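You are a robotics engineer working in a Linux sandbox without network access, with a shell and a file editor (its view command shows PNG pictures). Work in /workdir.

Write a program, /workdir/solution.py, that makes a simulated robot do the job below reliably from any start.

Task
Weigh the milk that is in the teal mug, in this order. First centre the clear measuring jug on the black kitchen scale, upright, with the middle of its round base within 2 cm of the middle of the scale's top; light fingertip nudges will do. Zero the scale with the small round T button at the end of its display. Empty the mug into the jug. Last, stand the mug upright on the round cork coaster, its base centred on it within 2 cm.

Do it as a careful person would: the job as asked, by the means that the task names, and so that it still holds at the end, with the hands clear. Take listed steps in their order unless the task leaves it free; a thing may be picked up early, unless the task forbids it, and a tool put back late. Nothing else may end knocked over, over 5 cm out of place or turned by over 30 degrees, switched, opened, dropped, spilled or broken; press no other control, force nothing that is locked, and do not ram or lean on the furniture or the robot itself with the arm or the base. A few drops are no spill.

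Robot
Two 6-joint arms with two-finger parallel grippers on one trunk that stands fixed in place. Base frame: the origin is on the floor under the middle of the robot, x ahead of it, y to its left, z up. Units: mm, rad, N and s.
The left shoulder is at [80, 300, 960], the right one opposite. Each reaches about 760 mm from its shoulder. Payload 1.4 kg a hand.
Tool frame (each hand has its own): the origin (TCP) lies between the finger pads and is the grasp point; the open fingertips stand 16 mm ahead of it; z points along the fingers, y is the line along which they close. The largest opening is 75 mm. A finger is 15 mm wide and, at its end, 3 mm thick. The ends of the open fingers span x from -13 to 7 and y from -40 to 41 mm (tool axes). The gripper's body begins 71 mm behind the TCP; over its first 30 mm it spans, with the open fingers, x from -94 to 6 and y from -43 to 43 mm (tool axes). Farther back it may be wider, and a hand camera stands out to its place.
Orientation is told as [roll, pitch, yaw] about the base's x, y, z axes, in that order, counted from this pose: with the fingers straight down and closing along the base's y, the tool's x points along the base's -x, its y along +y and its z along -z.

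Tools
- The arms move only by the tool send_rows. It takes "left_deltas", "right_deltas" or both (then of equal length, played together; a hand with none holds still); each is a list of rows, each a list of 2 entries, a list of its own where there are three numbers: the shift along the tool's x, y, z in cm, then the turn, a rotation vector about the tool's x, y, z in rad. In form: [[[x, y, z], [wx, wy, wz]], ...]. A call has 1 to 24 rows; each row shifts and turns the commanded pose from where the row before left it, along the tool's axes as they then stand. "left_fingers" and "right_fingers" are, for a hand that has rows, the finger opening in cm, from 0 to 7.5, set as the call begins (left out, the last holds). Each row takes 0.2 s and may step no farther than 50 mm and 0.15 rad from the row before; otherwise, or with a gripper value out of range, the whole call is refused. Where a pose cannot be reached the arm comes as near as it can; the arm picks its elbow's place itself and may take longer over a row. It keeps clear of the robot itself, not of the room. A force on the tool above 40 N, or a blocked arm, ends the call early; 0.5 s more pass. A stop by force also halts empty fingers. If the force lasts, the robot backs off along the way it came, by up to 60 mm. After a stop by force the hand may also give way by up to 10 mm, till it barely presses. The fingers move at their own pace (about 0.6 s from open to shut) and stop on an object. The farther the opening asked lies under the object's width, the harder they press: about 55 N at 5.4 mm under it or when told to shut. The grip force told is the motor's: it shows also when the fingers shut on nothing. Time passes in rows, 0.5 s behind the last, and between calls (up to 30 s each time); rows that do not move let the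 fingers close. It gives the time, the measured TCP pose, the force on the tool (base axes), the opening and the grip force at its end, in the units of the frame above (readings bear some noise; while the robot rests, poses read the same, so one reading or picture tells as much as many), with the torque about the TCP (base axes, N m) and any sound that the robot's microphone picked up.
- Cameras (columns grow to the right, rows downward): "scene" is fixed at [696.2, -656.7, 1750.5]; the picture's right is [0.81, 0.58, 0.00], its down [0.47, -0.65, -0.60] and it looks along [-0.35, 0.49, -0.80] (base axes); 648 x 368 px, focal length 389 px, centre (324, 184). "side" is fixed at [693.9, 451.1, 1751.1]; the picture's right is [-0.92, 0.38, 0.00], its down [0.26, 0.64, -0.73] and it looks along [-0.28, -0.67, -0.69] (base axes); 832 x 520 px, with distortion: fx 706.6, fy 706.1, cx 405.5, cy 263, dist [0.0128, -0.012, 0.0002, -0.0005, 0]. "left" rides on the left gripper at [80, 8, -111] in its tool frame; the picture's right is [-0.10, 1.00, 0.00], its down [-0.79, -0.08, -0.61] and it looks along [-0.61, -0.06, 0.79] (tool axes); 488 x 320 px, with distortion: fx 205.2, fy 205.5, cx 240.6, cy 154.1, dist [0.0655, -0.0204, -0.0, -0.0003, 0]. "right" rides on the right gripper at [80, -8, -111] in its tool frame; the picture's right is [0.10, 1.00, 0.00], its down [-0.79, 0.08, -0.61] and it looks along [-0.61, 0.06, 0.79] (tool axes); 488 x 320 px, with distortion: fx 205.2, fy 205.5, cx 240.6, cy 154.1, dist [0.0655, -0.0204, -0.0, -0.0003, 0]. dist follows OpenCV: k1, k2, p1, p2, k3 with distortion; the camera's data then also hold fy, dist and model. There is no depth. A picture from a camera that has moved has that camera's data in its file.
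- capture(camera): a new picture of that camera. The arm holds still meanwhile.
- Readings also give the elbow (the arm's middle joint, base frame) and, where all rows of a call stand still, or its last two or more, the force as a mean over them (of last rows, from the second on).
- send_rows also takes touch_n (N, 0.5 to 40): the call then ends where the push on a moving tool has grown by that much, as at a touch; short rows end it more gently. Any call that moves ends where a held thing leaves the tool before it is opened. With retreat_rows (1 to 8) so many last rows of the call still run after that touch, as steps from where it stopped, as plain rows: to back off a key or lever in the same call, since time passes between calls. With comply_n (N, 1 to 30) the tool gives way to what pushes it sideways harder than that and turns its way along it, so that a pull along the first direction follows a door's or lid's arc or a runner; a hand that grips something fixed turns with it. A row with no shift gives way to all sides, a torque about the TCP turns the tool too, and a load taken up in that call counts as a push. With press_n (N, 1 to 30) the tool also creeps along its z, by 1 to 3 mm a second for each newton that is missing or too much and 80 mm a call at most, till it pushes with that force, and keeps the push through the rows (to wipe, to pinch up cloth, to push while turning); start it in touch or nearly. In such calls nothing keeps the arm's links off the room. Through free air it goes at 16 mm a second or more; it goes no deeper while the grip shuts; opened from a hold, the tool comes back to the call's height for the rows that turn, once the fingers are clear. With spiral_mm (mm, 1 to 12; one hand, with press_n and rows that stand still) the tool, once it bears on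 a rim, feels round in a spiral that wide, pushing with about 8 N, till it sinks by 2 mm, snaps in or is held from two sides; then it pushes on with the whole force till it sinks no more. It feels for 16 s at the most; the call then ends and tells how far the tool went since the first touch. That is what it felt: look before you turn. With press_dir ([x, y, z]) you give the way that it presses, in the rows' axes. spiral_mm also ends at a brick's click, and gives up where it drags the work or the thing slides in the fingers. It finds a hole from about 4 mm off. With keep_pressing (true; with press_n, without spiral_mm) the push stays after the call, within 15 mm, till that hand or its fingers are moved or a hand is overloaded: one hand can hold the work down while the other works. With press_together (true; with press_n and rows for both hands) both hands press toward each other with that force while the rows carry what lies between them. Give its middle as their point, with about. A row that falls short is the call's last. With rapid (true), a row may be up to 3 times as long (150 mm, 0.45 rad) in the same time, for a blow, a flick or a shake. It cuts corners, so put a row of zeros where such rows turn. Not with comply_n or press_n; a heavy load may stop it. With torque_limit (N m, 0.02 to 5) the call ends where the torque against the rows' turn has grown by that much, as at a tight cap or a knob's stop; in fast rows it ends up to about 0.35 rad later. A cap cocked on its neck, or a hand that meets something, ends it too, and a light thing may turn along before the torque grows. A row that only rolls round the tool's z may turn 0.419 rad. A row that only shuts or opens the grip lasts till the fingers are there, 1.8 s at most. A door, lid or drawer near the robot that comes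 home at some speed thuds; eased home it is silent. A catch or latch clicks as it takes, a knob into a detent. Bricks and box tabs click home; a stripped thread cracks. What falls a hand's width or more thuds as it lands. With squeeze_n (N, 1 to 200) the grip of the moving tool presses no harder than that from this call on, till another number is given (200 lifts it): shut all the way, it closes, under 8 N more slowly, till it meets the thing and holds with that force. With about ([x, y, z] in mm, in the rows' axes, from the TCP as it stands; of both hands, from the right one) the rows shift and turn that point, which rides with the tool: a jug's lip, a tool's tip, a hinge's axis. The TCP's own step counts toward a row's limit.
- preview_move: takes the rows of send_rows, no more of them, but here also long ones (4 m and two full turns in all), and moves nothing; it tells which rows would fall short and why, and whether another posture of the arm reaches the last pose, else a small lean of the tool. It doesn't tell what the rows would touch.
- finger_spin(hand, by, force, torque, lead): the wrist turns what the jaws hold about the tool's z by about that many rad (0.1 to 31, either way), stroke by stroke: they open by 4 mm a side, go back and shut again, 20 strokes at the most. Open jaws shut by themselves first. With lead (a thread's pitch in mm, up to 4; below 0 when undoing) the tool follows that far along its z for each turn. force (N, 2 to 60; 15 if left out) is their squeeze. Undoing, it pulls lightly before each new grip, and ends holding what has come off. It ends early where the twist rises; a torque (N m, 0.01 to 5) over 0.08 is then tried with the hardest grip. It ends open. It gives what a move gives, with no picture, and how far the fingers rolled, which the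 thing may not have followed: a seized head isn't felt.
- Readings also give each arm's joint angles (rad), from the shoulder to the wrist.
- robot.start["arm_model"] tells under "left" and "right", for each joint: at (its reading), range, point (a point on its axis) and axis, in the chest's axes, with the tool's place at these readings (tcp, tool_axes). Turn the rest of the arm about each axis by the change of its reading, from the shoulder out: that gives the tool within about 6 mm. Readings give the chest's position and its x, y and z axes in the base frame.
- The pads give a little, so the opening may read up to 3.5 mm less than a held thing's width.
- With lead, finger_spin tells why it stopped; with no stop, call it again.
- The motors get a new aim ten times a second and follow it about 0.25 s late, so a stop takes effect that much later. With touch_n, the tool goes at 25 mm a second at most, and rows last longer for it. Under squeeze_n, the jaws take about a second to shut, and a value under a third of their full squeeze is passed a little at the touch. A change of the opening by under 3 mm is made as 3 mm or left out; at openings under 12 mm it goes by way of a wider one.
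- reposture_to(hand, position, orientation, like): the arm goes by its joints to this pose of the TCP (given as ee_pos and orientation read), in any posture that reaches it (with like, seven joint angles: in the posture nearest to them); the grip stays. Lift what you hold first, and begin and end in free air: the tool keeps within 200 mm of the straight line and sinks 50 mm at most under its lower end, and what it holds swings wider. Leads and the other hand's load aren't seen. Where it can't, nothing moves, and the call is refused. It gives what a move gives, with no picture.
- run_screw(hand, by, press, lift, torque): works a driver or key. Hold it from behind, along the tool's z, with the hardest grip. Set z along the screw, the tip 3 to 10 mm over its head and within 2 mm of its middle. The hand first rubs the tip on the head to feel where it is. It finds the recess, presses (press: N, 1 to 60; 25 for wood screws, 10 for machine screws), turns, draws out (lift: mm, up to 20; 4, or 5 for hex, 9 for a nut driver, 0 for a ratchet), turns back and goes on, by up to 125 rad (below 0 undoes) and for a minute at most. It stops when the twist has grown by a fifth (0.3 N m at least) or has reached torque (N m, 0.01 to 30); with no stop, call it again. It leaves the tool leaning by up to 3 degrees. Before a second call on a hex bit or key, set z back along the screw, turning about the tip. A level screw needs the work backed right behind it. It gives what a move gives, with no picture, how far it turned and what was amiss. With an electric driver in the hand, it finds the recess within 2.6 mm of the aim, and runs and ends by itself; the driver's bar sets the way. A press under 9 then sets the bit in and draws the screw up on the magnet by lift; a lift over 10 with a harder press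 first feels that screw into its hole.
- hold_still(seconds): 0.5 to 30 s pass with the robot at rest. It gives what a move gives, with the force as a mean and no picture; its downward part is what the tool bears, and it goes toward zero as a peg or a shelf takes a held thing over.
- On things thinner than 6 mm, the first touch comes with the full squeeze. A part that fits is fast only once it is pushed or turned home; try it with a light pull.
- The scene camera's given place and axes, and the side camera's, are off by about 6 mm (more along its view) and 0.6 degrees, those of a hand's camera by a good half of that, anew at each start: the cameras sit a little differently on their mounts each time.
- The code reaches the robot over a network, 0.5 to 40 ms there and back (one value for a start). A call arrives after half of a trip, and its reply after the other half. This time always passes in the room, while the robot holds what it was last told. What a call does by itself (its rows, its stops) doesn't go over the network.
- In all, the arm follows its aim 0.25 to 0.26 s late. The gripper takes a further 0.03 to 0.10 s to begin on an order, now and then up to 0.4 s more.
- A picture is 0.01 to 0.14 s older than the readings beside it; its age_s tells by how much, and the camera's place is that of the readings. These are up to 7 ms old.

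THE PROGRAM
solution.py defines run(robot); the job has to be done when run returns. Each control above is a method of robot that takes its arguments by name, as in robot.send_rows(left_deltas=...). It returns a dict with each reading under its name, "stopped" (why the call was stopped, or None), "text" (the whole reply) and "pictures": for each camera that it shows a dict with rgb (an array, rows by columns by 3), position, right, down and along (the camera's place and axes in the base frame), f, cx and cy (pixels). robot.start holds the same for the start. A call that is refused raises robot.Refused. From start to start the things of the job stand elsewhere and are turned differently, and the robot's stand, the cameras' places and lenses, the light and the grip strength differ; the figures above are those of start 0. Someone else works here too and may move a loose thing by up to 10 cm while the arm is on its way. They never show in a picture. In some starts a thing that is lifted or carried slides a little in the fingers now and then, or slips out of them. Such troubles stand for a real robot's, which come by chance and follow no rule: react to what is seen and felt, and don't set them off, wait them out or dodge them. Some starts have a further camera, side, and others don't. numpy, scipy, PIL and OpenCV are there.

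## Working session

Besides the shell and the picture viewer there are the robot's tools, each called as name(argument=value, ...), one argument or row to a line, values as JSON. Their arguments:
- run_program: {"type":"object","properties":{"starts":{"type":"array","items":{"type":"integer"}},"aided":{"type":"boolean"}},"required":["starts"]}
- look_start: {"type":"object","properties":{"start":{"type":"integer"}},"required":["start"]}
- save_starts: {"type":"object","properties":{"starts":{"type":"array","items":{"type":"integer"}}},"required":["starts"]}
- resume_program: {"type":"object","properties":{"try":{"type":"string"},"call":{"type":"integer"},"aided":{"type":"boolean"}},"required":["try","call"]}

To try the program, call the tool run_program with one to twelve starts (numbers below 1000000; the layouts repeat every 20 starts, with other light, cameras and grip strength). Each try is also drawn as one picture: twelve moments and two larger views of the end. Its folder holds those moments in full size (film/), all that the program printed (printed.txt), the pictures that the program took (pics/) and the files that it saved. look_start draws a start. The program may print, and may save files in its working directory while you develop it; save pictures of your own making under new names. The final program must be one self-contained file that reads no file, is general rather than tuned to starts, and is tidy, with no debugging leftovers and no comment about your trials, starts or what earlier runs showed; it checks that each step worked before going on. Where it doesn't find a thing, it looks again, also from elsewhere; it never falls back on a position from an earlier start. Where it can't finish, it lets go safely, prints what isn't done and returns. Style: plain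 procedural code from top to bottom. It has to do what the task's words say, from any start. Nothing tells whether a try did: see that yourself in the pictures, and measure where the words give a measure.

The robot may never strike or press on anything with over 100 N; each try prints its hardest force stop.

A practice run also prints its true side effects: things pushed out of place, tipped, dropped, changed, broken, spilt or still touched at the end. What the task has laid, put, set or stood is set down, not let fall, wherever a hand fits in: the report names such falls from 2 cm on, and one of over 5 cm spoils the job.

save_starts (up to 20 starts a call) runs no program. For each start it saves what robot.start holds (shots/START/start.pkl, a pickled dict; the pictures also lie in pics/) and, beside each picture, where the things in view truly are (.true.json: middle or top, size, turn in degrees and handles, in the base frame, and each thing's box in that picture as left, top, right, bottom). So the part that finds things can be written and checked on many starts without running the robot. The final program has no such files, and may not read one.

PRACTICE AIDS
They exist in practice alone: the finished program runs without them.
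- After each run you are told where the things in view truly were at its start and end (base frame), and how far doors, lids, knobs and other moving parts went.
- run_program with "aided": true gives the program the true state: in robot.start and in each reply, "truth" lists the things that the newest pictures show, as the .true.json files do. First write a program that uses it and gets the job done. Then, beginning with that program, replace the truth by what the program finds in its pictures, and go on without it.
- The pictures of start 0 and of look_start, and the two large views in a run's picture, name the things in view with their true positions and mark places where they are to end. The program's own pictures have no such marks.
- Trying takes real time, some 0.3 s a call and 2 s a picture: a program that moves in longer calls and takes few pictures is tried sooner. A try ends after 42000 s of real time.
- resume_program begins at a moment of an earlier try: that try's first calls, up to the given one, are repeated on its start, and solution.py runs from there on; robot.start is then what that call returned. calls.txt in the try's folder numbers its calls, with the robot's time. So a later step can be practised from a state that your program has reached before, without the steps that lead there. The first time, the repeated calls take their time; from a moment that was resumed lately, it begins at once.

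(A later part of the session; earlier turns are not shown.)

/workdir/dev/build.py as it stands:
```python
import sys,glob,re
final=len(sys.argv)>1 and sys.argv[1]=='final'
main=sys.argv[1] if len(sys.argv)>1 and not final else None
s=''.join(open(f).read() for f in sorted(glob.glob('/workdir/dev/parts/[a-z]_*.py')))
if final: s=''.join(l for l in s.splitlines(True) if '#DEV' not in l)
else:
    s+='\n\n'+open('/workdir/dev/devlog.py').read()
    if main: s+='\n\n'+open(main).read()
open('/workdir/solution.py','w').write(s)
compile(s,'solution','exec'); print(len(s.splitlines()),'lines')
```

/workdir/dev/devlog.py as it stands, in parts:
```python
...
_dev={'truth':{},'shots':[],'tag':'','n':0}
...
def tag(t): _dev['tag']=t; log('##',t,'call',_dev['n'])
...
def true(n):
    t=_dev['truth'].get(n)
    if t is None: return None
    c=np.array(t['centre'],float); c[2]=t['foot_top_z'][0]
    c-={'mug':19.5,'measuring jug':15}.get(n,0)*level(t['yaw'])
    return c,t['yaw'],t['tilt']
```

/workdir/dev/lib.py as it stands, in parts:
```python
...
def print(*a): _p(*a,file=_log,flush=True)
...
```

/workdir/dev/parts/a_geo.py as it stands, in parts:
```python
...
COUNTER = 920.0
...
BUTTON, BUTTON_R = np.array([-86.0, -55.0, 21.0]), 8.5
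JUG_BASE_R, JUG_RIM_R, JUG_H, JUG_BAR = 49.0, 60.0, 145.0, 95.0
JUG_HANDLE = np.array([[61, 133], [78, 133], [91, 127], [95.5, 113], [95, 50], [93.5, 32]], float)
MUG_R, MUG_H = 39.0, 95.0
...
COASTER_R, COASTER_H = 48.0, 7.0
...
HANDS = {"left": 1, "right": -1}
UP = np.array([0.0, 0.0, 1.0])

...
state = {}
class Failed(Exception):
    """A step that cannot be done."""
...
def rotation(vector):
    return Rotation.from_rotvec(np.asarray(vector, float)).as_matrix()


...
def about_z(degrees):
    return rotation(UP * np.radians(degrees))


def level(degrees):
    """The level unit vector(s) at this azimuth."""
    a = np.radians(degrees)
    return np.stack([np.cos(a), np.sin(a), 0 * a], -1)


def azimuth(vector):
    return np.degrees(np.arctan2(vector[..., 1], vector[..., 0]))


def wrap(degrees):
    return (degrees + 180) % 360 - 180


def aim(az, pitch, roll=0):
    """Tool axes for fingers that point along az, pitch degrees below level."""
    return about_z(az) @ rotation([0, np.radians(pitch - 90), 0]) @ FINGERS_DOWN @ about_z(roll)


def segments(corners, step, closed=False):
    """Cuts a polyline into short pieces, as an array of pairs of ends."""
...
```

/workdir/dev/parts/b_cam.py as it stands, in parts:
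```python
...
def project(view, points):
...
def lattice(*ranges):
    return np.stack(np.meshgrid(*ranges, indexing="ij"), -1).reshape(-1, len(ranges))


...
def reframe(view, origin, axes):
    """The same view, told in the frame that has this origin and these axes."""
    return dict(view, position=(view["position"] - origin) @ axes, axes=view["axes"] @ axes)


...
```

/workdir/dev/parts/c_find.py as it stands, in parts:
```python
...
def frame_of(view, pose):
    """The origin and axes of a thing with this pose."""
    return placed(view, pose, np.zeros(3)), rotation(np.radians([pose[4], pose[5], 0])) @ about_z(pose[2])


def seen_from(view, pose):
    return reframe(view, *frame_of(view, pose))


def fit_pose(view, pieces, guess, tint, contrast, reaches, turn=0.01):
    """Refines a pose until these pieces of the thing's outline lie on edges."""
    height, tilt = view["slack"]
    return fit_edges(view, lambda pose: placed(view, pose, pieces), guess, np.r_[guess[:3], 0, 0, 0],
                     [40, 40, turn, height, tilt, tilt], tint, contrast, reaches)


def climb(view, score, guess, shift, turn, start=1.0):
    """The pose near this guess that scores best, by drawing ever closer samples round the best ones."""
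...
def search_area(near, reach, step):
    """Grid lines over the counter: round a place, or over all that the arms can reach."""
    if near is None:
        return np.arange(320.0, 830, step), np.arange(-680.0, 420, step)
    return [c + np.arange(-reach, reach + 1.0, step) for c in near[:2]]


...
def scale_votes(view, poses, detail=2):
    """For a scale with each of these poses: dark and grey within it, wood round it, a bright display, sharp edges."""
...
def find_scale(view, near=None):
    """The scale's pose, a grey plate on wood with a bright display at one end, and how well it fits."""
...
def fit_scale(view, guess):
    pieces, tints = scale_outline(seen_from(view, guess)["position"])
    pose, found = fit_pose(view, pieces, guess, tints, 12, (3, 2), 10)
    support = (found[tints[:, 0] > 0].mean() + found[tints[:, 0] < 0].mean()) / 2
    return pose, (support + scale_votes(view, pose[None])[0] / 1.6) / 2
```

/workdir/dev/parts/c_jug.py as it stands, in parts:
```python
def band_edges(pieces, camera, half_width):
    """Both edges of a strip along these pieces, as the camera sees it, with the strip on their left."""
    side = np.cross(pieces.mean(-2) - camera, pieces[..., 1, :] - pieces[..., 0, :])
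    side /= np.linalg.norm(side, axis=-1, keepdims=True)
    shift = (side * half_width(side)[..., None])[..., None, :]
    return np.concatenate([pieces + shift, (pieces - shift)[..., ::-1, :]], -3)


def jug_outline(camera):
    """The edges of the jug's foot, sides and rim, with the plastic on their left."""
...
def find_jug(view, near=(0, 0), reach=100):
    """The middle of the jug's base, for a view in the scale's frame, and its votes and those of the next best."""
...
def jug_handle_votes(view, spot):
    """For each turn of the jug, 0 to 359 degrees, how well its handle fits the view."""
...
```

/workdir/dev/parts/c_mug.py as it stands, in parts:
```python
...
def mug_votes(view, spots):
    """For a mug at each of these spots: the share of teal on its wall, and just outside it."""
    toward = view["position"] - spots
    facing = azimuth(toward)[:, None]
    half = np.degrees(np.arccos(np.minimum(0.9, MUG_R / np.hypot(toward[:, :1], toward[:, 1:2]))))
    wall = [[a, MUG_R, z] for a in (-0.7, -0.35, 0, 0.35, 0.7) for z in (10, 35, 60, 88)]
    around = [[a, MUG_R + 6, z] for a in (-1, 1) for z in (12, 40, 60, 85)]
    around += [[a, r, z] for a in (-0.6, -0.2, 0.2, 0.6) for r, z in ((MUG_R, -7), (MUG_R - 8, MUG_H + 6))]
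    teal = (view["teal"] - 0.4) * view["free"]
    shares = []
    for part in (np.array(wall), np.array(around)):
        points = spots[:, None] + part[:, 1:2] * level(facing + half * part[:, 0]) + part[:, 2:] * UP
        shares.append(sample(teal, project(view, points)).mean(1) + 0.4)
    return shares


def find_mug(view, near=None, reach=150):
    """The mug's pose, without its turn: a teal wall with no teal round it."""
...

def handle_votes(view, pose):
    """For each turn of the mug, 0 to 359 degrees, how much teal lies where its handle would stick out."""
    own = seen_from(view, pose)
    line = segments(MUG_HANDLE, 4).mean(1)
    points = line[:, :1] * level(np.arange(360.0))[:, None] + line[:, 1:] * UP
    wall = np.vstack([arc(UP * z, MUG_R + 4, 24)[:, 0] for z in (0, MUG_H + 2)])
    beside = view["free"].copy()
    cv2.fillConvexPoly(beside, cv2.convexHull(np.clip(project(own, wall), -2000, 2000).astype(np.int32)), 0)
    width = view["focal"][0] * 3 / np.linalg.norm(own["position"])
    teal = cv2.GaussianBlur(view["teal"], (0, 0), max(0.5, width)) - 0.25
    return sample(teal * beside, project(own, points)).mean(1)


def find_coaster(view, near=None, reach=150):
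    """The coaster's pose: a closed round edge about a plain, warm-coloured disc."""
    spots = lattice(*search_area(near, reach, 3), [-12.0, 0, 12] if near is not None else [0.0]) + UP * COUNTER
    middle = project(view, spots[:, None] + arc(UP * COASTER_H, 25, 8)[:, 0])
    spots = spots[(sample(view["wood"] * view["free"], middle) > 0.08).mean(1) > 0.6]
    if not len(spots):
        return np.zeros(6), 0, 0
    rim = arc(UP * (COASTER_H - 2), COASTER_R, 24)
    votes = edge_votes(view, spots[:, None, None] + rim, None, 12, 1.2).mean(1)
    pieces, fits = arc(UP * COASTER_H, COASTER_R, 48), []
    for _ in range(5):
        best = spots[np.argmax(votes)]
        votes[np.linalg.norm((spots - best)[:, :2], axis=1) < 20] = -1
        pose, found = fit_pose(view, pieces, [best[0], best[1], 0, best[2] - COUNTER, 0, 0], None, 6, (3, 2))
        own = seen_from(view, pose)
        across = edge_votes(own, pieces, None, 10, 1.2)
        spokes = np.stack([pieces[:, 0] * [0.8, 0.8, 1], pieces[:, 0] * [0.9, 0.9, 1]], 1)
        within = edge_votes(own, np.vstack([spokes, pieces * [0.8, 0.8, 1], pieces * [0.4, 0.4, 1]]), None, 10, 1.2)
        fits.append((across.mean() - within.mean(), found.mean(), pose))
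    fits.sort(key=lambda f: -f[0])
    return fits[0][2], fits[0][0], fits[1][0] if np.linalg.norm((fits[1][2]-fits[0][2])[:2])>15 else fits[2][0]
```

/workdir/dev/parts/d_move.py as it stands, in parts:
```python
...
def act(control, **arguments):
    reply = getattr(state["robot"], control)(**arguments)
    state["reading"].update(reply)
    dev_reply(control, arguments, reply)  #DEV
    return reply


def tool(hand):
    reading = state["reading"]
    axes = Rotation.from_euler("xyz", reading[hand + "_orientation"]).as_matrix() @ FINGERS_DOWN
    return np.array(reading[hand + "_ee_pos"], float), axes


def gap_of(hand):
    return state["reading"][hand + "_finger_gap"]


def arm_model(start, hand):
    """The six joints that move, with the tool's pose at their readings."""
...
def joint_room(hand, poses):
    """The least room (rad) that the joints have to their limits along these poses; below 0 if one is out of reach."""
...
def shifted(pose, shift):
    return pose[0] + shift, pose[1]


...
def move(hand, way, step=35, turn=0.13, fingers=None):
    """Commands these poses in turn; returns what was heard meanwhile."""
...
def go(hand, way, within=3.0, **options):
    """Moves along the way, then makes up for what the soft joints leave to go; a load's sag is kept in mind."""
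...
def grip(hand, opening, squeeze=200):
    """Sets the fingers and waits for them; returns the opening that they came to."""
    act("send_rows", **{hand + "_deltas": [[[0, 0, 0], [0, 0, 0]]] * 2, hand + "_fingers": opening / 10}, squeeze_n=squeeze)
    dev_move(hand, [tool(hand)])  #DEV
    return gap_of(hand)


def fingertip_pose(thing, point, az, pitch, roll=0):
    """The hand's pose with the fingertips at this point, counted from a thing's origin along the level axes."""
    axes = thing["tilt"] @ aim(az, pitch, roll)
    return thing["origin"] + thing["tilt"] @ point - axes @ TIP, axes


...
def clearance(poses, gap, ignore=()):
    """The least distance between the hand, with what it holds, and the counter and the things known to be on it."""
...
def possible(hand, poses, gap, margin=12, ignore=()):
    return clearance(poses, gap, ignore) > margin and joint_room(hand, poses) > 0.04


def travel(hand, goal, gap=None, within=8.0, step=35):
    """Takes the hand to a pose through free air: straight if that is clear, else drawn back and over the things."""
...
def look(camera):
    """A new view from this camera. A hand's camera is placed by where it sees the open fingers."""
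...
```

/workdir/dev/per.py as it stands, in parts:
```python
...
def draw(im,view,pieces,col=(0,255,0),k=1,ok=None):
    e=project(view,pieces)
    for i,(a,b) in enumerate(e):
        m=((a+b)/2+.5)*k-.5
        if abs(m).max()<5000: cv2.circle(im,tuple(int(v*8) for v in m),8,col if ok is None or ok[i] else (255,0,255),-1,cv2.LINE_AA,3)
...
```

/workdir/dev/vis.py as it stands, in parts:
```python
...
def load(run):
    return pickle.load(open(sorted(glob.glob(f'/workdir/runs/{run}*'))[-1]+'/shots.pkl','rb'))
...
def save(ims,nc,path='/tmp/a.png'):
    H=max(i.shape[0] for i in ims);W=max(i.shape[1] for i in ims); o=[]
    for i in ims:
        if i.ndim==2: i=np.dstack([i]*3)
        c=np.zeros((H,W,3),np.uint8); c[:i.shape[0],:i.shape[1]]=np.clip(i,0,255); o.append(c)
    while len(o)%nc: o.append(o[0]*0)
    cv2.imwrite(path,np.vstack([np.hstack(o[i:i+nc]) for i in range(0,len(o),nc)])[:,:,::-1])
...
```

```bash
cd /workdir/dev; cat > t37.py <<'E'
from per import *
L={k[0]:v for k,v in pickle.load(open('/tmp/sv.pkl','rb')).items() if k[1]=='L1'}
ims=[]
for s in (0,2,6):
    v=L[s]; j=np.array([38,-45,18.]); im=np.clip((v['colour']/255)**.75*300,0,255).astype(np.uint8); k=4
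    im=cv2.resize(im,None,fx=k,fy=k,interpolation=cv2.INTER_CUBIC); m=project(v,j+UP*75+level(90)*20)
    ims.append(cv2.getRectSubPix(im,(560,620),tuple(m*k))[::-1,::-1].copy())
    line = segments(JUG_HANDLE, 5); outward = level(90.)[None]
    pieces = j + line[..., :1] * outward + line[..., 1:] * UP
    edges = band_edges(pieces, v["position"], lambda side: np.hypot(4.7, 9.5 * (side * np.cross(UP, outward)).sum(-1)))
    draw(im,v,edges,k=k,col=(255,0,0)); draw(im,v,j+jug_outline(v['position']-j),k=k)
    ims.append(cv2.getRectSubPix(im,(560,620),tuple(m*k))[::-1,::-1])
save(ims[::2]+ims[1::2],3)
E
OMP_NUM_THREADS=1 python t37.py
```

```text
(no output)
```

View /tmp/a.png

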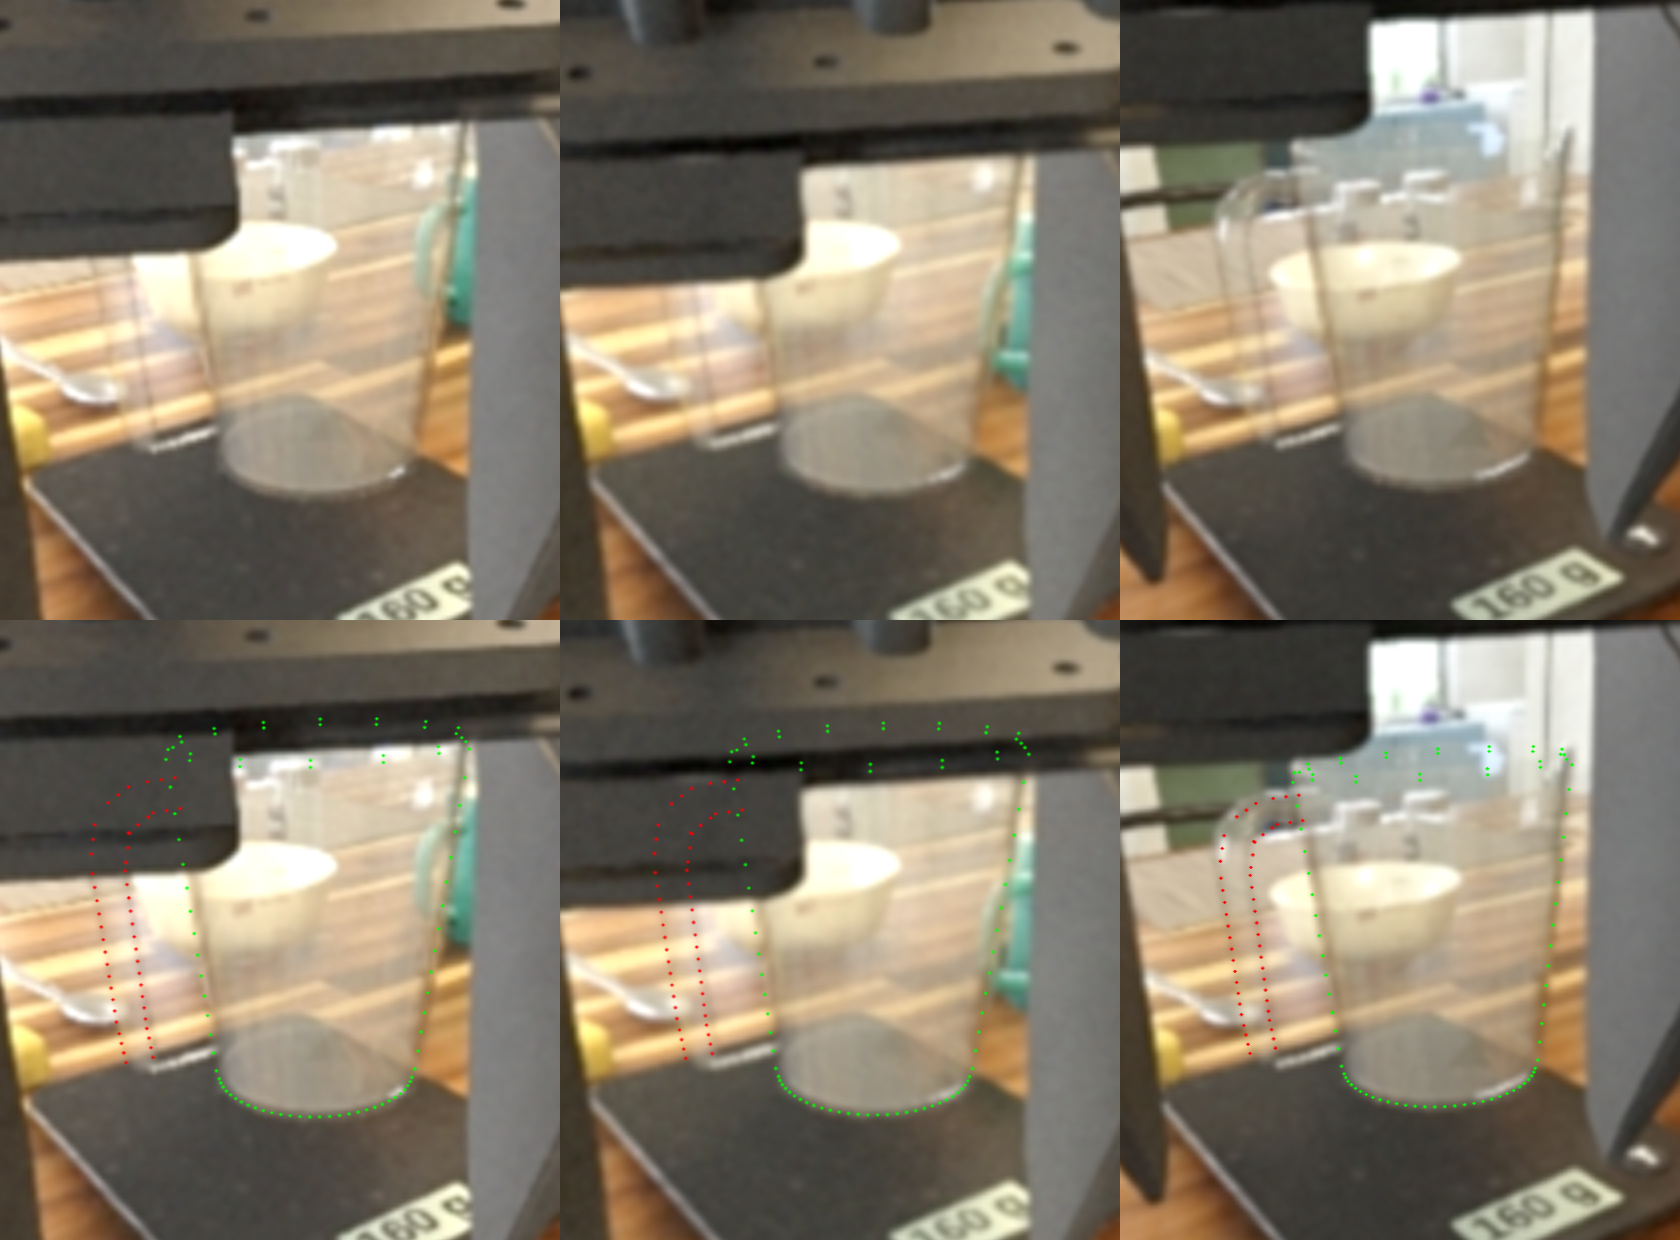

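```bash
cd /workdir/dev; cat > parts/e_look.py <<'E'


# ---------------------------------------------------------------- looking for things
# A thing has an origin, the tilt that the camera's error gives it, and a yaw: of the mug and the
# jug, the way that the handle points.

def axes_of(thing):
    return thing["tilt"] @ about_z(thing["yaw"])


def recognise(name, view, near=None):
    """The scale, the mug or the coaster in this view, or None."""
    if name == "scale":
        pose, quality = find_scale(view, near)
        good, yaw = quality > (0.4 if near is None else 0.6), pose[2]
        log("   see scale", pose, quality)  #DEV
    elif name == "mug":
        pose, support, teal = find_mug(view, near)
        good, yaw = support > 0.35 and teal > 0.3, None
        log("   see mug", pose, support, teal)  #DEV
    else:
        taken = [(state["things"][other]["origin"], reach) for other, reach in (("scale", 120), ("mug", 50)) if other in state["things"]]
        pose, score = find_coaster(view, near, taken)
        good, yaw = score > 0.3, 0.0
        log("   see coaster", pose, score)  #DEV
    origin, axes = frame_of(view, pose)
    dev_seen(name, origin)  #DEV
    return {"origin": origin, "tilt": axes @ about_z(-pose[2]), "yaw": yaw, "view": view} if good else None


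def sightings(name):
    """Places where a thing seems to be: as last known, then in view after view of the counter."""
    if name in state["things"]:
        yield state["things"][name]
    for bearing in (None, 0, 35, -25, 15):
        cameras = state["fixed"]
        if bearing is not None:
            place = state["arm"]["right"]["point"][0] + 330 * level(bearing) + 170 * UP
            axes = about_z(bearing + 180) @ state["held"][1].T if state["held"] else aim(bearing, 55)
            travel("right", (place, axes), None if state["held"] else 75)
            cameras = cameras + ["right"]
        for camera in cameras:
            thing = recognise(name, look(camera))
            if thing:
                yield thing


def inspect(hand, name, viewpoint, gap=75):
    """Sees a thing from close by, with the hand at viewpoint(thing); searches on where it is not there."""
    for thing in sightings(name):
        for _ in range(3):
            state["things"][name] = thing
            goal = viewpoint(thing)
            if goal is None:
                break
            if np.linalg.norm(goal[0] - tool(hand)[0]) > 25 or np.trace(goal[1].T @ tool(hand)[1]) < 2.97:
                travel(hand, goal, gap)
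            seen = recognise(name, look(hand), thing["origin"])
            if seen is None:
                break
            if np.linalg.norm((seen["origin"] - thing["origin"])[:2]) < 45:
                state["things"][name] = seen
                return seen
            thing = seen
    raise Failed(f"the {name} is not to be found within reach")


def first_possible(hand, choices, gap, margin=12, ignore=()):
    """The first of these lists of poses that the hand can take, or None."""
    return next((poses for poses in choices if possible(hand, poses, gap, margin, ignore)), None)


def scale_viewpoint(hand, scale):
    """A pose beside the scale's near end from which the hand's camera sees all of it."""
    offset, az = ((-165, 110, 120), -30) if hand == "left" else ((-165, -85, 115), 22)
    poses = first_possible(hand, ([fingertip_pose(dict(scale, tilt=np.eye(3)), np.add(offset, [ahead, 0, 0]), az, pitch)]
                                  for ahead in (0, -40, 40, -80) for pitch in range(65, 34, -5)), 75, ignore=["other hand"])
    return poses and poses[0]


def watch_scale():
    """The left hand's view of the scale, told in the scale's frame."""
    scale = inspect("left", "scale", lambda thing: scale_viewpoint("left", thing))
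    state["things"]["other hand"] = {"origin": (tool("left")[0] - 75 * tool("left")[1][:, 2]) * [1, 1, 0] + COUNTER * UP}
    return reframe(scale["view"], scale["origin"], axes_of(scale))


def watch_jug(near=(0, 0), reach=130):
    """Where the middle of the jug's base is, in the scale's frame."""
    for _ in range(3):
        view = watch_scale()
        spot, votes, rival = find_jug(view, near, reach)
        log("   see jug", spot, votes, rival, "true", dev_jug())  #DEV
        if votes > 0.2:
            scale = state["things"]["scale"]
            jug = state["things"].setdefault("jug", {"yaw": None})
            jug.update(origin=scale["origin"] + axes_of(scale) @ spot, view=view)
            return spot
        near, reach = (0, 0), 160
        move("left", [shifted(tool("left"), -30 * UP)])
    raise Failed("the jug is not to be seen")


def jug_yaw(spot):
    """The way that the jug's handle points, by the votes of all cameras that see the scale."""
    scale = state["things"]["scale"]
    votes = jug_handle_votes(state["things"]["jug"]["view"], spot)
    for camera in state["fixed"]:
        view = look(camera)
        guess = np.r_[scale["origin"][:2], scale["yaw"], 0, 0, 0]
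        pose, quality = fit_scale(view, climb(view, lambda tries: scale_votes(view, tries), guess, 15, 2)[0])
        if quality > 0.45:
            own = seen_from(view, pose)
            votes = votes + jug_handle_votes(own, find_jug(own, spot, 8)[0])
    return scale["yaw"] + np.argmax(votes)


def mug_yaw(mug, expected):
    """The way that the mug's handle points. Where the mug hides it from the hand, other cameras help."""
    votes = handle_votes(reframe(mug["view"], mug["origin"], mug["tilt"]))
    log("   handle", votes.argmax(), votes.max(), "expected", expected)  #DEV
    for camera in state["fixed"]:
        if votes.max() < 0.15:
            view = look(camera)
            pose, support, teal = find_mug(view, mug["origin"], 35)
            if support > 0.6 and teal > 0.3:
                votes = votes + handle_votes(seen_from(view, pose))
            log("   handle", camera, support, teal, votes.argmax(), votes.max())  #DEV
    if expected is not None:
        votes = votes + 0.05 * np.exp(-(wrap(np.arange(360) - expected) / 20) ** 2)
    return float(np.argmax(votes))


def check_hold():
    """Sees how the mug sits in the fingers. Returns False if it is not there."""
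    if gap_of("right") < 3:
        return False
    view = look("right")
    (place, axes), (origin, own) = tool("right"), state["held"]
    view = reframe(view, place + axes @ origin - axes @ own @ (COUNTER * UP), axes @ own)
    view.update(pivot=(COUNTER + 55) * UP + [55, 0, 0], slack=(6, 4))
    pose, support, teal = find_mug(view, (0, 0), 14)
    log("   in hand", pose, support, teal)  #DEV
    if support > 0.35 and teal > 0.3:
        shift, turn = frame_of(view, pose)
        state["held"] = origin + own @ (shift - COUNTER * UP), own @ turn
    return teal > 0.15
E
cat > parts/f_steps.py <<'E'


# ---------------------------------------------------------------- the steps

def rim_pinch(thing, radius, height, az, side, pitch, roll=0):
    """The hand's pose with one finger inside a rim and one outside, to the left (side 1) or right of its middle."""
    ahead = min(20, 10 / np.tan(np.radians(pitch)))
    return fingertip_pose(thing, radius * level(az + 90 * side) + ahead * level(az) + (height - 20) * UP, az, pitch, roll)


def leave_rim(az):
    """Takes the open fingers up out of a rim and back."""
    above = shifted(tool("right"), 48 * UP)
    go("right", [above], within=8, step=20)
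    move("right", [shifted(above, -100 * level(az))])


def slide_jug(spot):
    """Pinches the jug's rim and slides it to the scale's middle, while the left hand's camera watches."""
    tag("slide jug")  #DEV
    yaw = jug_yaw(spot)
    scale = inspect("right", "scale", lambda thing: scale_viewpoint("right", thing))
    jug = state["things"]["jug"]
    jug.update(origin=scale["origin"] + axes_of(scale) @ spot, tilt=scale["tilt"], yaw=yaw)
    options = []
    for rank, (az, side) in enumerate((az, side) for az in (45, 55, 35, 20, 5, -10) for side in (1, -1)):
        for pitch in (45, 38, 32, 27, 23, 19, 15):
            pinch = rim_pinch(jug, JUG_RIM_R - 2.5, JUG_H, az, side, pitch, -4 * side)
            if joint_room("right", [shifted(pinch, 50 * UP), pinch]) > 0.06:
                apart = np.abs(wrap(az + 80 * side - yaw))
                options.append((min(apart, 195 - apart, 30) - rank + pitch / 5, az, pinch))
                break
    if not options:
        raise Failed("the jug is out of reach")
    _, az, pinch = max(options, key=lambda option: option[0])
    log("   jug yaw", yaw, "az", az, "pitch", np.degrees(np.arcsin(-pinch[1][2, 2])))  #DEV
    travel("right", shifted(pinch, 48 * UP - 90 * level(az)), 52)
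    go("right", [shifted(pinch, 45 * UP)])
    if np.linalg.norm(watch_jug(spot, 110) - spot) < 14:
        go("right", [pinch], step=15)
        if grip("right", 0, 25) > 1:
            spot = watch_jug(spot, 25)
            for lift in (3, 0, 0):
                shift = -about_z(scale["yaw"]) @ (spot * [1, 1, 0])
                if np.linalg.norm(shift) < 4:
                    break
                go("right", [shifted(tool("right"), shift + lift * UP)], step=9)
                spot = watch_jug((0, 0), 20 + np.linalg.norm(shift) / 2)
        grip("right", 45)
        leave_rim(az)
    else:
        move("right", [shifted(tool("right"), -100 * level(az))])
    travel("right", scale_viewpoint("right", scale), 75)


def centre_jug():
    for allowed in (8, 9, 11, 13, 14):
        spot = watch_jug()
        if np.linalg.norm(spot[:2]) < allowed:
            return
        slide_jug(spot)
    raise Failed("the jug does not come to the middle of the scale")


def zero_scale():
    for depth in (5, 8, 11, 14, 14):
        tag("tare")  #DEV
        scale = inspect("right", "scale", lambda thing: scale_viewpoint("right", thing))
        button = about_z(scale["yaw"]) @ BUTTON
        way = first_possible("right", ([fingertip_pose(scale, button + rise * UP, scale["yaw"] + az, pitch) for rise in (20, 0)]
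                                       for pitch in (44, 38, 50) for az in (20, 5, 35, -10)), 0, 4, ["scale", "other hand"])
        if way is None:
            raise Failed("the T button is out of reach")
        above, on = way
        travel("right", above, 0, within=3)
        lead = state["command"]["right"][0] - tool("right")[0]
        heard = move("right", [shifted(on, lead * [1, 1, 0] - depth * UP)], step=7)
        heard += move("right", [shifted(above, 15 * UP)])
        travel("right", scale_viewpoint("right", scale), 75)
        view = watch_scale()
        log("   heard", heard)  #DEV
        if "click" in heard:
            return
    raise Failed("the T button does not click")


def handle_grasp(mug, yaw, pitch):
    """The hand's pose with the mug's handle between the fingers, their tips close to its wall."""
    return fingertip_pose(mug, (MUG_R + 7) * level(yaw) + 44 * UP, yaw + 180, pitch)


def backed(pose, distance, rise):
    """The pose drawn back level from where its fingers point, and raised."""
    return shifted(pose, rise * UP - distance * level(azimuth(pose[1][:, 2])))


def plan_turn(mug):
    """The rim pinch and the angle by which the right hand can best turn the handle toward its shoulder."""
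    need = wrap(azimuth(state["arm"]["right"]["point"][0] - mug["origin"]) - mug["yaw"])
    sense, options = np.sign(need), []
    for side in (-1, 1):
        for pitch in (42, 35, 28):
            for first in sense * np.arange(-40, 11, 10):
                if abs(wrap(first + 90 * side - mug["yaw"])) < 50:
                    continue
                angle = None
                for turn in sense * np.arange(0, min(abs(need) + 5, 41 - sense * first), 10):
                    pinch = rim_pinch(mug, MUG_R - 2.5, MUG_H, first + turn, side, pitch)
                    if not possible("right", [shifted(pinch, 48 * UP), pinch], 36, 18, ["mug"]):
                        break
                    angle = turn
                if angle:
                    options.append((abs(angle) + pitch / 4 - abs(first + angle / 2) / 10, first, side, pitch, angle))
                    break
    if not options:
        raise Failed("the mug cannot be turned so that its handle is within reach")
    return max(options)[1:]


def see_mug(viewpoint):
    """The mug with its yaw, seen from the right hand."""
    expected = state["things"].get("mug", {}).get("yaw")
    mug = inspect("right", "mug", viewpoint)
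    mug["yaw"] = mug_yaw(mug, expected)
    log("   mug yaw", mug["yaw"], "true", true("mug"))  #DEV
    return mug


def mug_viewpoint(mug, azimuths):
    """A pose before the mug, from the first of these directions that is free."""
    upright = dict(mug, tilt=np.eye(3))
    poses = first_possible("right", ([fingertip_pose(upright, 95 * UP - back * level(az), az, pitch)]
                                     for az in azimuths for back in (115, 95) for pitch in (42, 35, 50, 28)), 75, 15)
    return poses and poses[0]


def turn_mug(mug):
    """Pinches the mug's rim and turns it on the spot."""
    tag("turn mug")  #DEV
    az, side, pitch, angle = plan_turn(mug)
    log("   plan", az, side, pitch, angle)  #DEV
    before = mug
    mug = see_mug(lambda thing: mug_viewpoint(thing, (az, az / 2, 0)))
    if np.linalg.norm((mug["origin"] - before["origin"])[:2]) > 30 or abs(wrap(mug["yaw"] - before["yaw"])) > 25:
        return
    way = [rim_pinch(mug, MUG_R - 2.5, MUG_H, az + turn, side, pitch) for turn in np.linspace(0, angle, 9)]
    above = shifted(way[0], 45 * UP)
    go("right", [backed(above, 80, 5), above], fingers=36)
    look("right")  #DEV
    go("right", [way[0]], step=15)
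    look("right")  #DEV
    if grip("right", 0, 25) > 1:
        go("right", [shifted(pose, 3 * UP) for pose in way[1:]], within=6, turn=0.07)
        mug["yaw"] += angle
    look("right"), look("side"), log("   turned", true("mug"))  #DEV
    grip("right", 36)
    leave_rim(az + angle)


def take_mug():
    """Turns the mug till its handle is within reach, and lifts it by the handle."""
    bearing = azimuth(next(sightings("mug"))["origin"] - state["arm"]["right"]["point"][0])
    for _ in range(8):
        tag("take mug")  #DEV
        mug = see_mug(lambda thing: mug_viewpoint(thing, bearing + np.array([0, -15, 15, -30])))
        grasp = handle_grasp(mug, mug["yaw"], GRASP_PITCH)
        if not possible("right", [backed(grasp, 70, 25), grasp, shifted(grasp, 60 * UP)], 50, 12, ["mug", "counter"]):
            turn_mug(mug)
            continue
        yaw = mug["yaw"]
        mug = see_mug(lambda thing: backed(handle_grasp(dict(thing, tilt=np.eye(3)), yaw, GRASP_PITCH), 70, 25))
        if abs(wrap(mug["yaw"] - yaw)) > 20:
            continue
        grasp = handle_grasp(mug, mug["yaw"], GRASP_PITCH)
        go("right", [backed(grasp, 45, 4)], fingers=50)
        go("right", [grasp], step=15)
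        look("right"), look("side"), log("   at handle", true("mug"))  #DEV
        if 3 < grip("right", 0) < 25:
            state["held"] = (mug["origin"] - grasp[0]) @ grasp[1], grasp[1].T @ axes_of(mug)
            state["sag"], state["home"] = (np.zeros(3), np.zeros(3)), state["things"].pop("mug")
            check_hold(), log("   gripped", true("mug"))  #DEV
            go("right", [shifted(grasp, 45 * UP)], within=6, step=15)
            look("side"), log("   lifted", true("mug"))  #DEV
            if check_hold():
                return
            state["held"], state["things"]["mug"] = None, state["home"]
        grip("right", 50)
        move("right", [backed(tool("right"), 70, 10)])
    raise Failed("the mug cannot be taken by its handle")


def holding(origin, axes):
    """The hand's pose that gives the held mug this origin and these axes."""
    own = axes @ state["held"][1].T
    return origin - own @ state["held"][0], own


def pour_way(jug, az, lip):
    """The hand's poses as the mug tips over its lip, which lies so many degrees to the left of the fingers' way."""
    facing, way = level(az + lip), []
    for tilt, back, above in POUR:
        axes = rotation(np.cross(UP, facing) * np.radians(tilt)) @ about_z(az + 180)
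        spot = jug["origin"] + (JUG_H + above) * UP - back * facing
        way.append(holding(spot - axes @ (MUG_R * level(180 + lip) + MUG_H * UP), axes))
    return way


def plan_pour(jug):
    """The way of pouring that leaves the joints the most room."""
    options = []
    for lip in (60, 75, 90, 105, -75, -90, -105):
        for az in range(-10, 61, 10):
            way = pour_way(jug, az, lip)
            if clearance(way, 10) > 6:
                options.append((min(joint_room("right", way), 0.3) - abs(lip - 80) / 500, az, lip))
    if not options or max(options)[0] < -0.5:
        raise Failed("the jug is out of reach for pouring")
    log("   pour", max(options))  #DEV
    return max(options)[1:]


def empty_mug():
    take_mug()
    tag("pour")  #DEV
    watch_jug()
    jug = state["things"]["jug"]
    az, lip = plan_pour(jug)
    travel("right", pour_way(jug, az, lip)[0], step=20)
    check_hold()
    way = pour_way(jug, az, lip)
    look("left"), look("side"), log("   before", true("mug"))  #DEV
    for pose in way[1:]:
        go("right", [pose], within=12, step=12, turn=0.045)
        look("left"), look("side"), dev_lip(lip)  #DEV
    act("hold_still", seconds=3)
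    go("right", way[-2::-1], within=12, step=20, turn=0.11)
    look("left"), check_hold()  #DEV


def stand_mug():
    tag("stand")  #DEV

    def upright(thing, az, rise, back=0):
        return holding(thing["origin"] + thing["tilt"] @ (rise * UP - back * level(az)), thing["tilt"] @ about_z(az + 180))

    def viewpoint(thing):
        bearing = azimuth(thing["origin"] - state["arm"]["right"]["point"][0])
        poses = first_possible("right", ([upright(dict(thing, tilt=np.eye(3)), bearing + turn, rise, back) for rise, back in ((75, 20), (COASTER_H, 0))]
                                         for turn in (0, 15, -15, 30, -30, 45)), 10, 12, ["counter"])
        return poses and poses[0]

    coaster = inspect("right", "coaster", viewpoint, None)
    check_hold()
    az = azimuth(tool("right")[1][:, 2])
    go("right", [upright(coaster, az, COASTER_H + 20)], within=4, step=15)
    look("right"), look("side"), log("   over", true("mug"), true("coaster"))  #DEV
    on = upright(coaster, az, COASTER_H - 3)
    state["held"] = None
    move("right", [on], step=6)
    look("right"), look("side"), log("   on", true("mug"))  #DEV
    grip("right", 50)
    move("right", [backed(on, 60, 8), backed(on, 90, 50)])
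    look("right"), look("side"), log("   left", true("mug"))  #DEV


def raise_hands():
    """Brings hands that start low up above the counter's level, short of its edge."""
    for hand in HANDS:
        place, axes = tool(hand)
        if place[2] < COUNTER + 80:
            x = min(place[0], 310)
            move(hand, [(np.array([x, place[1], z]), axes) for z in (place[2], COUNTER + 110)])


def begin(robot):
    start = robot.start
    state.update(robot=robot, reading=dict(start), hand="right", held=None, things={}, sag=(np.zeros(3), np.zeros(3)),
                 fixed=[camera for camera in ("side", "scene") if camera in start["pictures"]],
                 mount={hand: (np.zeros(3), 0) for hand in HANDS}, arm={hand: arm_model(start, hand) for hand in HANDS})
    state["command"] = {hand: tool(hand) for hand in HANDS}
    dev_begin(robot)  #DEV


def run(robot):
    begin(robot)
    steps = [("centre the jug on the scale", centre_jug), ("zero the scale", zero_scale),
             ("empty the mug into the jug", empty_mug), ("stand the mug on the coaster", stand_mug)]
    try:
        raise_hands()
        for name in ("scale", "mug"):
            state["things"][name] = next(sightings(name))
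        while steps:
            steps[0][1]()
            del steps[0]
    except (Failed, robot.Refused) as trouble:
        print(f"Not done: {'; '.join(name for name, _ in steps)} ({trouble}).")
E
python - <<'E'
s=open('/workdir/dev/parts/c_mug.py').read()
s=s.replace('''def handle_votes(view, pose):
    """For each turn of the mug, 0 to 359 degrees, how much teal lies where its handle would stick out."""
    own = seen_from(view, pose)
''','''def handle_votes(view):
    """For each turn of the mug, 0 to 359 degrees, how much teal lies where its handle would stick out."""
''').replace("project(own, wall)","project(view, wall)").replace('norm(own["position"])','norm(view["position"])').replace("project(own, points)","project(view, points)")
s=s.replace("def find_coaster(view, near=None, reach=150):","def find_coaster(view, near, taken):").replace("spots = lattice(*search_area(near, reach, 3), [-12.0, 0, 12] if near is not None else [0.0]) + UP * COUNTER\n",
"spots = lattice(*search_area(near, 150, 3), [0.0] if near is None else [-12.0, 0, 12]) + UP * COUNTER\n    for place, reach in taken:\n        spots = spots[np.linalg.norm((spots - place)[:, :2], axis=1) > reach]\n")
s=s.replace("return np.zeros(6), 0, 0","return np.zeros(6), 0")
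a=s.index("        fits.append((across")
s=s[:a]+'''        fits.append((pose, across.mean() - within.mean()))
    return max(fits, key=lambda fit: fit[1])
'''
s=s.replace("pose, found = fit_pose(view, pieces, [best[0]","pose, _ = fit_pose(view, pieces, [best[0]")
open('/workdir/dev/parts/c_mug.py','w').write(s)
s=open('/workdir/dev/parts/a_geo.py').read()
s=s.replace('UP = np.array','''GRASP_PITCH = 30
# Pouring: the mug's tilt, and how far its lip is then before the jug's middle and above its rim.
POUR = [(0, 115, 75), (15, 85, 80), (30, 35, 75), (45, 28, 54), (60, 24, 41), (75, 20, 30), (90, 16, 24), (112, 10, 24)]
UP = np.array''')
open('/workdir/dev/parts/a_geo.py','w').write(s)
E
cat >> devlog.py <<'E'
def dev_begin(robot):
    for t in robot.start.get('truth') or []: _dev['truth'][t['name']]=t
def dev_seen(name,origin):
    t=true({'scale':'kitchen scale'}.get(name,name))
    if t: log('      seen-true',origin-t[0])
def dev_jug():
    a,b=true('measuring jug'),true('kitchen scale')
    return a and b and ((a[0]-b[0])[:2],a[1],a[2])
def dev_lip(lip):
    p,R=tool('right'); o,A=state['held']; L=p+R@(o+A@(MUG_R*level(180+lip)+MUG_H*UP)); t=_dev['truth'].get('mug')
    log('      lip',L-state['things']['jug']['origin'],'tilt',np.degrees(np.arccos((R@A)[2,2])),'mid',p+R@(o+A@[19.5,0,47.5]),'true',t and (t['centre'],t['tilt']))
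E
sed -i 's/\[a-e\]_/[a-f]_/' per.py
cat > t38.py <<'E'
from per import *
import time
def log(*a): pass
I=np.eye(3)
for s in range(20):
    d,T=start(s); state.update(arm={h:arm_model(d,h) for h in HANDS},hand='right',held=None,things={}); t=time.time()
    sc=np.r_[T['kitchen scale']['centre'][:2],920]; m=np.r_[np.array(T['mug']['centre'][:2])-[0,19.5],920]; co=np.r_[T['coaster']['centre'][:2],920]
    th=state['things']; th['scale']=dict(origin=sc,tilt=I,yaw=0); th['jug']=dict(origin=sc+18*UP,tilt=I,yaw=90); mug=th['mug']=dict(origin=m,tilt=I,yaw=90)
    L=scale_viewpoint('left',th['scale']); R=scale_viewpoint('right',th['scale']); th['other hand']=dict(origin=(L[0]-75*L[1][:,2])*[1,1,0]+920*UP)
    pit=lambda P: P and int(round(np.degrees(np.arcsin(-P[1][2,2])))); o=[s,pit(L),pit(R),int(clearance([R],75))]
    b=azimuth(m-state['arm']['right']['point'][0]); o+=['view',pit(mug_viewpoint(mug,b+np.array([0,-15,15,-30])))]
    for _ in range(3):
        g=handle_grasp(mug,mug['yaw'],GRASP_PITCH)
        if possible("right", [backed(g, 70, 25), g, shifted(g, 60 * UP)], 50, 12, ["mug", "counter"]): o+=['grasp',mug['yaw']]; break
        try: p=plan_turn(mug); o.append(tuple(map(int,p))); o.append(pit(mug_viewpoint(mug,(p[0],)))); mug['yaw']+=p[3]
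        except Failed: o.append('NO TURN'); break
    state['held']=(m-g[0])@g[1],g[1].T@axes_of(mug); del th['mug']
    try: az,lip=plan_pour(th['jug']); w=pour_way(th['jug'],az,lip); o+=['pour',az,lip,round(joint_room('right',w),2),int(clearance(w,10))]
    except Failed: o.append('NO POUR')
    b=azimuth(co-state['arm']['right']['point'][0])
    o+=['stand',[tt for tt in (0,15,-15,30,-30,45) if possible('right',[holding(co+r*UP-k*level(b+tt),about_z(b+tt+180)) for r,k in((75,20),(7,0))],10,12,['counter'])],round(time.time()-t,1)]
    print(*o)
E
OMP_NUM_THREADS=1 python t38.py
```

```text
Traceback (most recent call last):
  File "/workdir/dev/t38.py", line 18, in <module>
    try: az,lip=plan_pour(th['jug']); w=pour_way(th['jug'],az,lip); o+=['pour',az,lip,round(joint_room('right',w),2),int(clearance(w,10))]
                ~~~~~~~~~^^^^^^^^^^^
  File "/workdir/dev/parts/f_steps.py", line 218, in plan_pour
    log("   pour", max(options))  #DEV
    ^^^
NameError: name 'log' is not defined
```

```bash
cd /workdir/dev; cat >> per.py <<'E'
def log(*a): pass
def tag(*a): pass
def dev_seen(*a): pass
E
OMP_NUM_THREADS=1 python t38.py
```

```text
0 65 65 61 view 42 (-40, -1, 28, 60) 42 grasp 150.0 pour 50 90 0.12 16 stand [0, 15, -15, 30, -30, 45] 0.2
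1 65 65 61 view 42 (-40, -1, 42, 80) 42 grasp 170.0 pour 50 90 0.12 16 stand [0, 15, -15, 30, -30, 45] 0.2
2 65 65 61 view 42 (-40, -1, 42, 80) None grasp 170.0 pour 50 90 0.12 16 stand [0, 15, -15, 30, -30, 45] 0.2
3 65 65 61 view 42 (-40, -1, 42, 80) 42 grasp 170.0 pour 40 90 0.11 16 stand [0, 15, -15, 30, -30, 45] 0.2
4 65 65 61 view 42 (-40, -1, 28, 70) 42 grasp 160.0 pour 50 90 0.12 16 stand [0, 15, -15, 30, -30, 45] 0.2
5 65 65 61 view 42 (-40, -1, 42, 70) 42 grasp 160.0 pour 50 90 0.18 16 stand [0, 15, -15, 30, -30, 45] 0.2
6 65 65 61 view 42 (-40, -1, 28, 70) 42 grasp 160.0 NO POUR stand [0, 15, -15, 30, -30, 45] 0.2
7 65 65 61 view 42 (-40, -1, 42, 80) 42 grasp 170.0 pour 20 105 0.13 11 stand [0, 15, -15, 30, -30] 0.2
8 65 65 61 view 42 (-40, -1, 35, 80) None grasp 170.0 pour 40 105 0.13 11 stand [0, 15, -15, 30, -30, 45] 0.2
9 65 65 61 view 42 (-40, -1, 42, 80) 42 grasp 170.0 pour 50 90 0.12 16 stand [0, 15, -15, 30, -30, 45] 0.2
10 65 65 61 view 42 (-40, -1, 28, 40) 42 (-10, 1, 28, 40) 42 grasp 170.0 NO POUR stand [0, 15, -15, 30, -30, 45] 0.4
11 65 65 61 view 42 (-40, -1, 28, 80) 42 grasp 170.0 pour 50 90 0.12 16 stand [0, 15, -15, 30, -30, 45] 0.2
12 65 65 61 view 42 (-40, -1, 35, 80) 42 grasp 170.0 pour 50 90 0.12 16 stand [0, 15, -15, 30, -30, 45] 0.2
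13 65 65 61 view 42 (-40, -1, 28, 70) 42 grasp 160.0 pour 50 90 0.12 16 stand [0, 15, -15, 30, -30, 45] 0.2
14 65 65 61 view 42 (-40, -1, 28, 80) 42 grasp 170.0 pour 50 90 0.12 16 stand [0, 15, -15, 30, -30, 45] 0.2
15 65 65 61 view 42 (-40, -1, 35, 70) 42 grasp 160.0 pour 50 90 0.18 16 stand [0, 15, -15, 30, -30, 45] 0.2
16 65 65 61 view 42 (-40, -1, 42, 80) 42 grasp 170.0 pour 40 105 0.14 11 stand [0, 15, -15, 30, -30, 45] 0.2
17 65 65 61 view 42 (-40, -1, 35, 80) 42 grasp 170.0 pour 50 90 0.12 16 stand [0, 15, -15, 30, -30, 45] 0.2
18 65 65 61 view 42 (-40, -1, 42, 80) 42 grasp 170.0 pour 40 105 0.16 11 stand [0, 15, -15, 30, -30, 45] 0.2
19 65 65 61 view 42 (-40, -1, 42, 80) 42 grasp 170.0 pour 50 90 0.12 16 stand [0, 15, -15, 30, -30, 45] 0.2
```

```bash
cd /workdir/dev; python build.py
```

```text
1139 lines
```

run_program(
  starts=[0],
  aided=true,
)

```text
start 0: the program ran to its end; ended at 193 s after 190 calls; force stops 0; side effects: spilled 6 ml or g; lake mug is still touched; something was spilt; picture: runs/009_start0/film.png
truly, at the start (base frame, mm): measuring jug middle [538.0, -80.0, 1010.0], turned 90.0 degrees; kitchen scale middle [500.0, -50.0, 929.0], turned -90.0 degrees; kitchen scale tare button middle [414.0, -105.0, 939.0], slid to -0.0 (shut 0.0, open 2.0); mug middle [671.0, -333.0, 968.0], turned 90.0 degrees; coaster middle [455.0, -448.0, 923.0], turned -10.0 degrees; jerky pouch middle [465.0, -705.0, 1020.0], turned -180.0 degrees; mints pouch middle [450.0, -750.0, 1017.0], turned -180.0 degrees; wooden catch-all bowl middle [465.0, -750.0, 970.0], turned 90.0 degrees; baking cabinet drawer middle [582.0, 385.0, 774.0], slid to 0.0 (shut 0.0, open 385.0); trail mix pouch middle [485.0, -795.0, 1035.0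], turned -180.0 degrees; linen cabinet top drawer middle [582.0, -460.0, 774.0], slid to 0.0 (shut 0.0, open 385.0); sponge middle [660.0, 60.0, 934.0]
truly, at the end (base frame, mm): measuring jug middle [498.0, -35.0, 1010.0], turned 98.0 degrees; kitchen scale middle [500.0, -50.0, 929.0], turned -90.0 degrees; kitchen scale tare button middle [414.0, -105.0, 939.0], slid to -0.0 (shut 0.0, open 2.0); mug middle [425.0, -436.0, 1035.0], turned 162.0 degrees; coaster middle [455.0, -448.0, 923.0], turned -10.0 degrees; jerky pouch middle [465.0, -705.0, 1020.0], turned -180.0 degrees; sponge middle [660.0, 60.0, 934.0]; mints pouch middle [450.0, -750.0, 1017.0], turned -180.0 degrees; wooden catch-all bowl middle [465.0, -750.0, 970.0], turned 90.0 degrees; trail mix pouch middle [485.0, -795.0, 1035.0], turned -180.0 degrees; spoon middle [771.0, -40.0, 923.0], turned 98.0 degrees
truly, parts that move: kitchen scale tare button slides from 0 (shut) to 2 (open) mm: -0 at the start, -0 to -0 on the way, -0 at the end; baking cabinet drawer slides from 0 (shut) to 385 (open) mm: 0 at the start, 0 to 0 on the way, 0 at the end; linen cabinet top drawer slides from 0 (shut) to 385 (open) mm: 0 at the start, 0 to 0 on the way, 0 at the end
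Not done: stand the mug on the coaster (the coaster is not to be found within reach).
```

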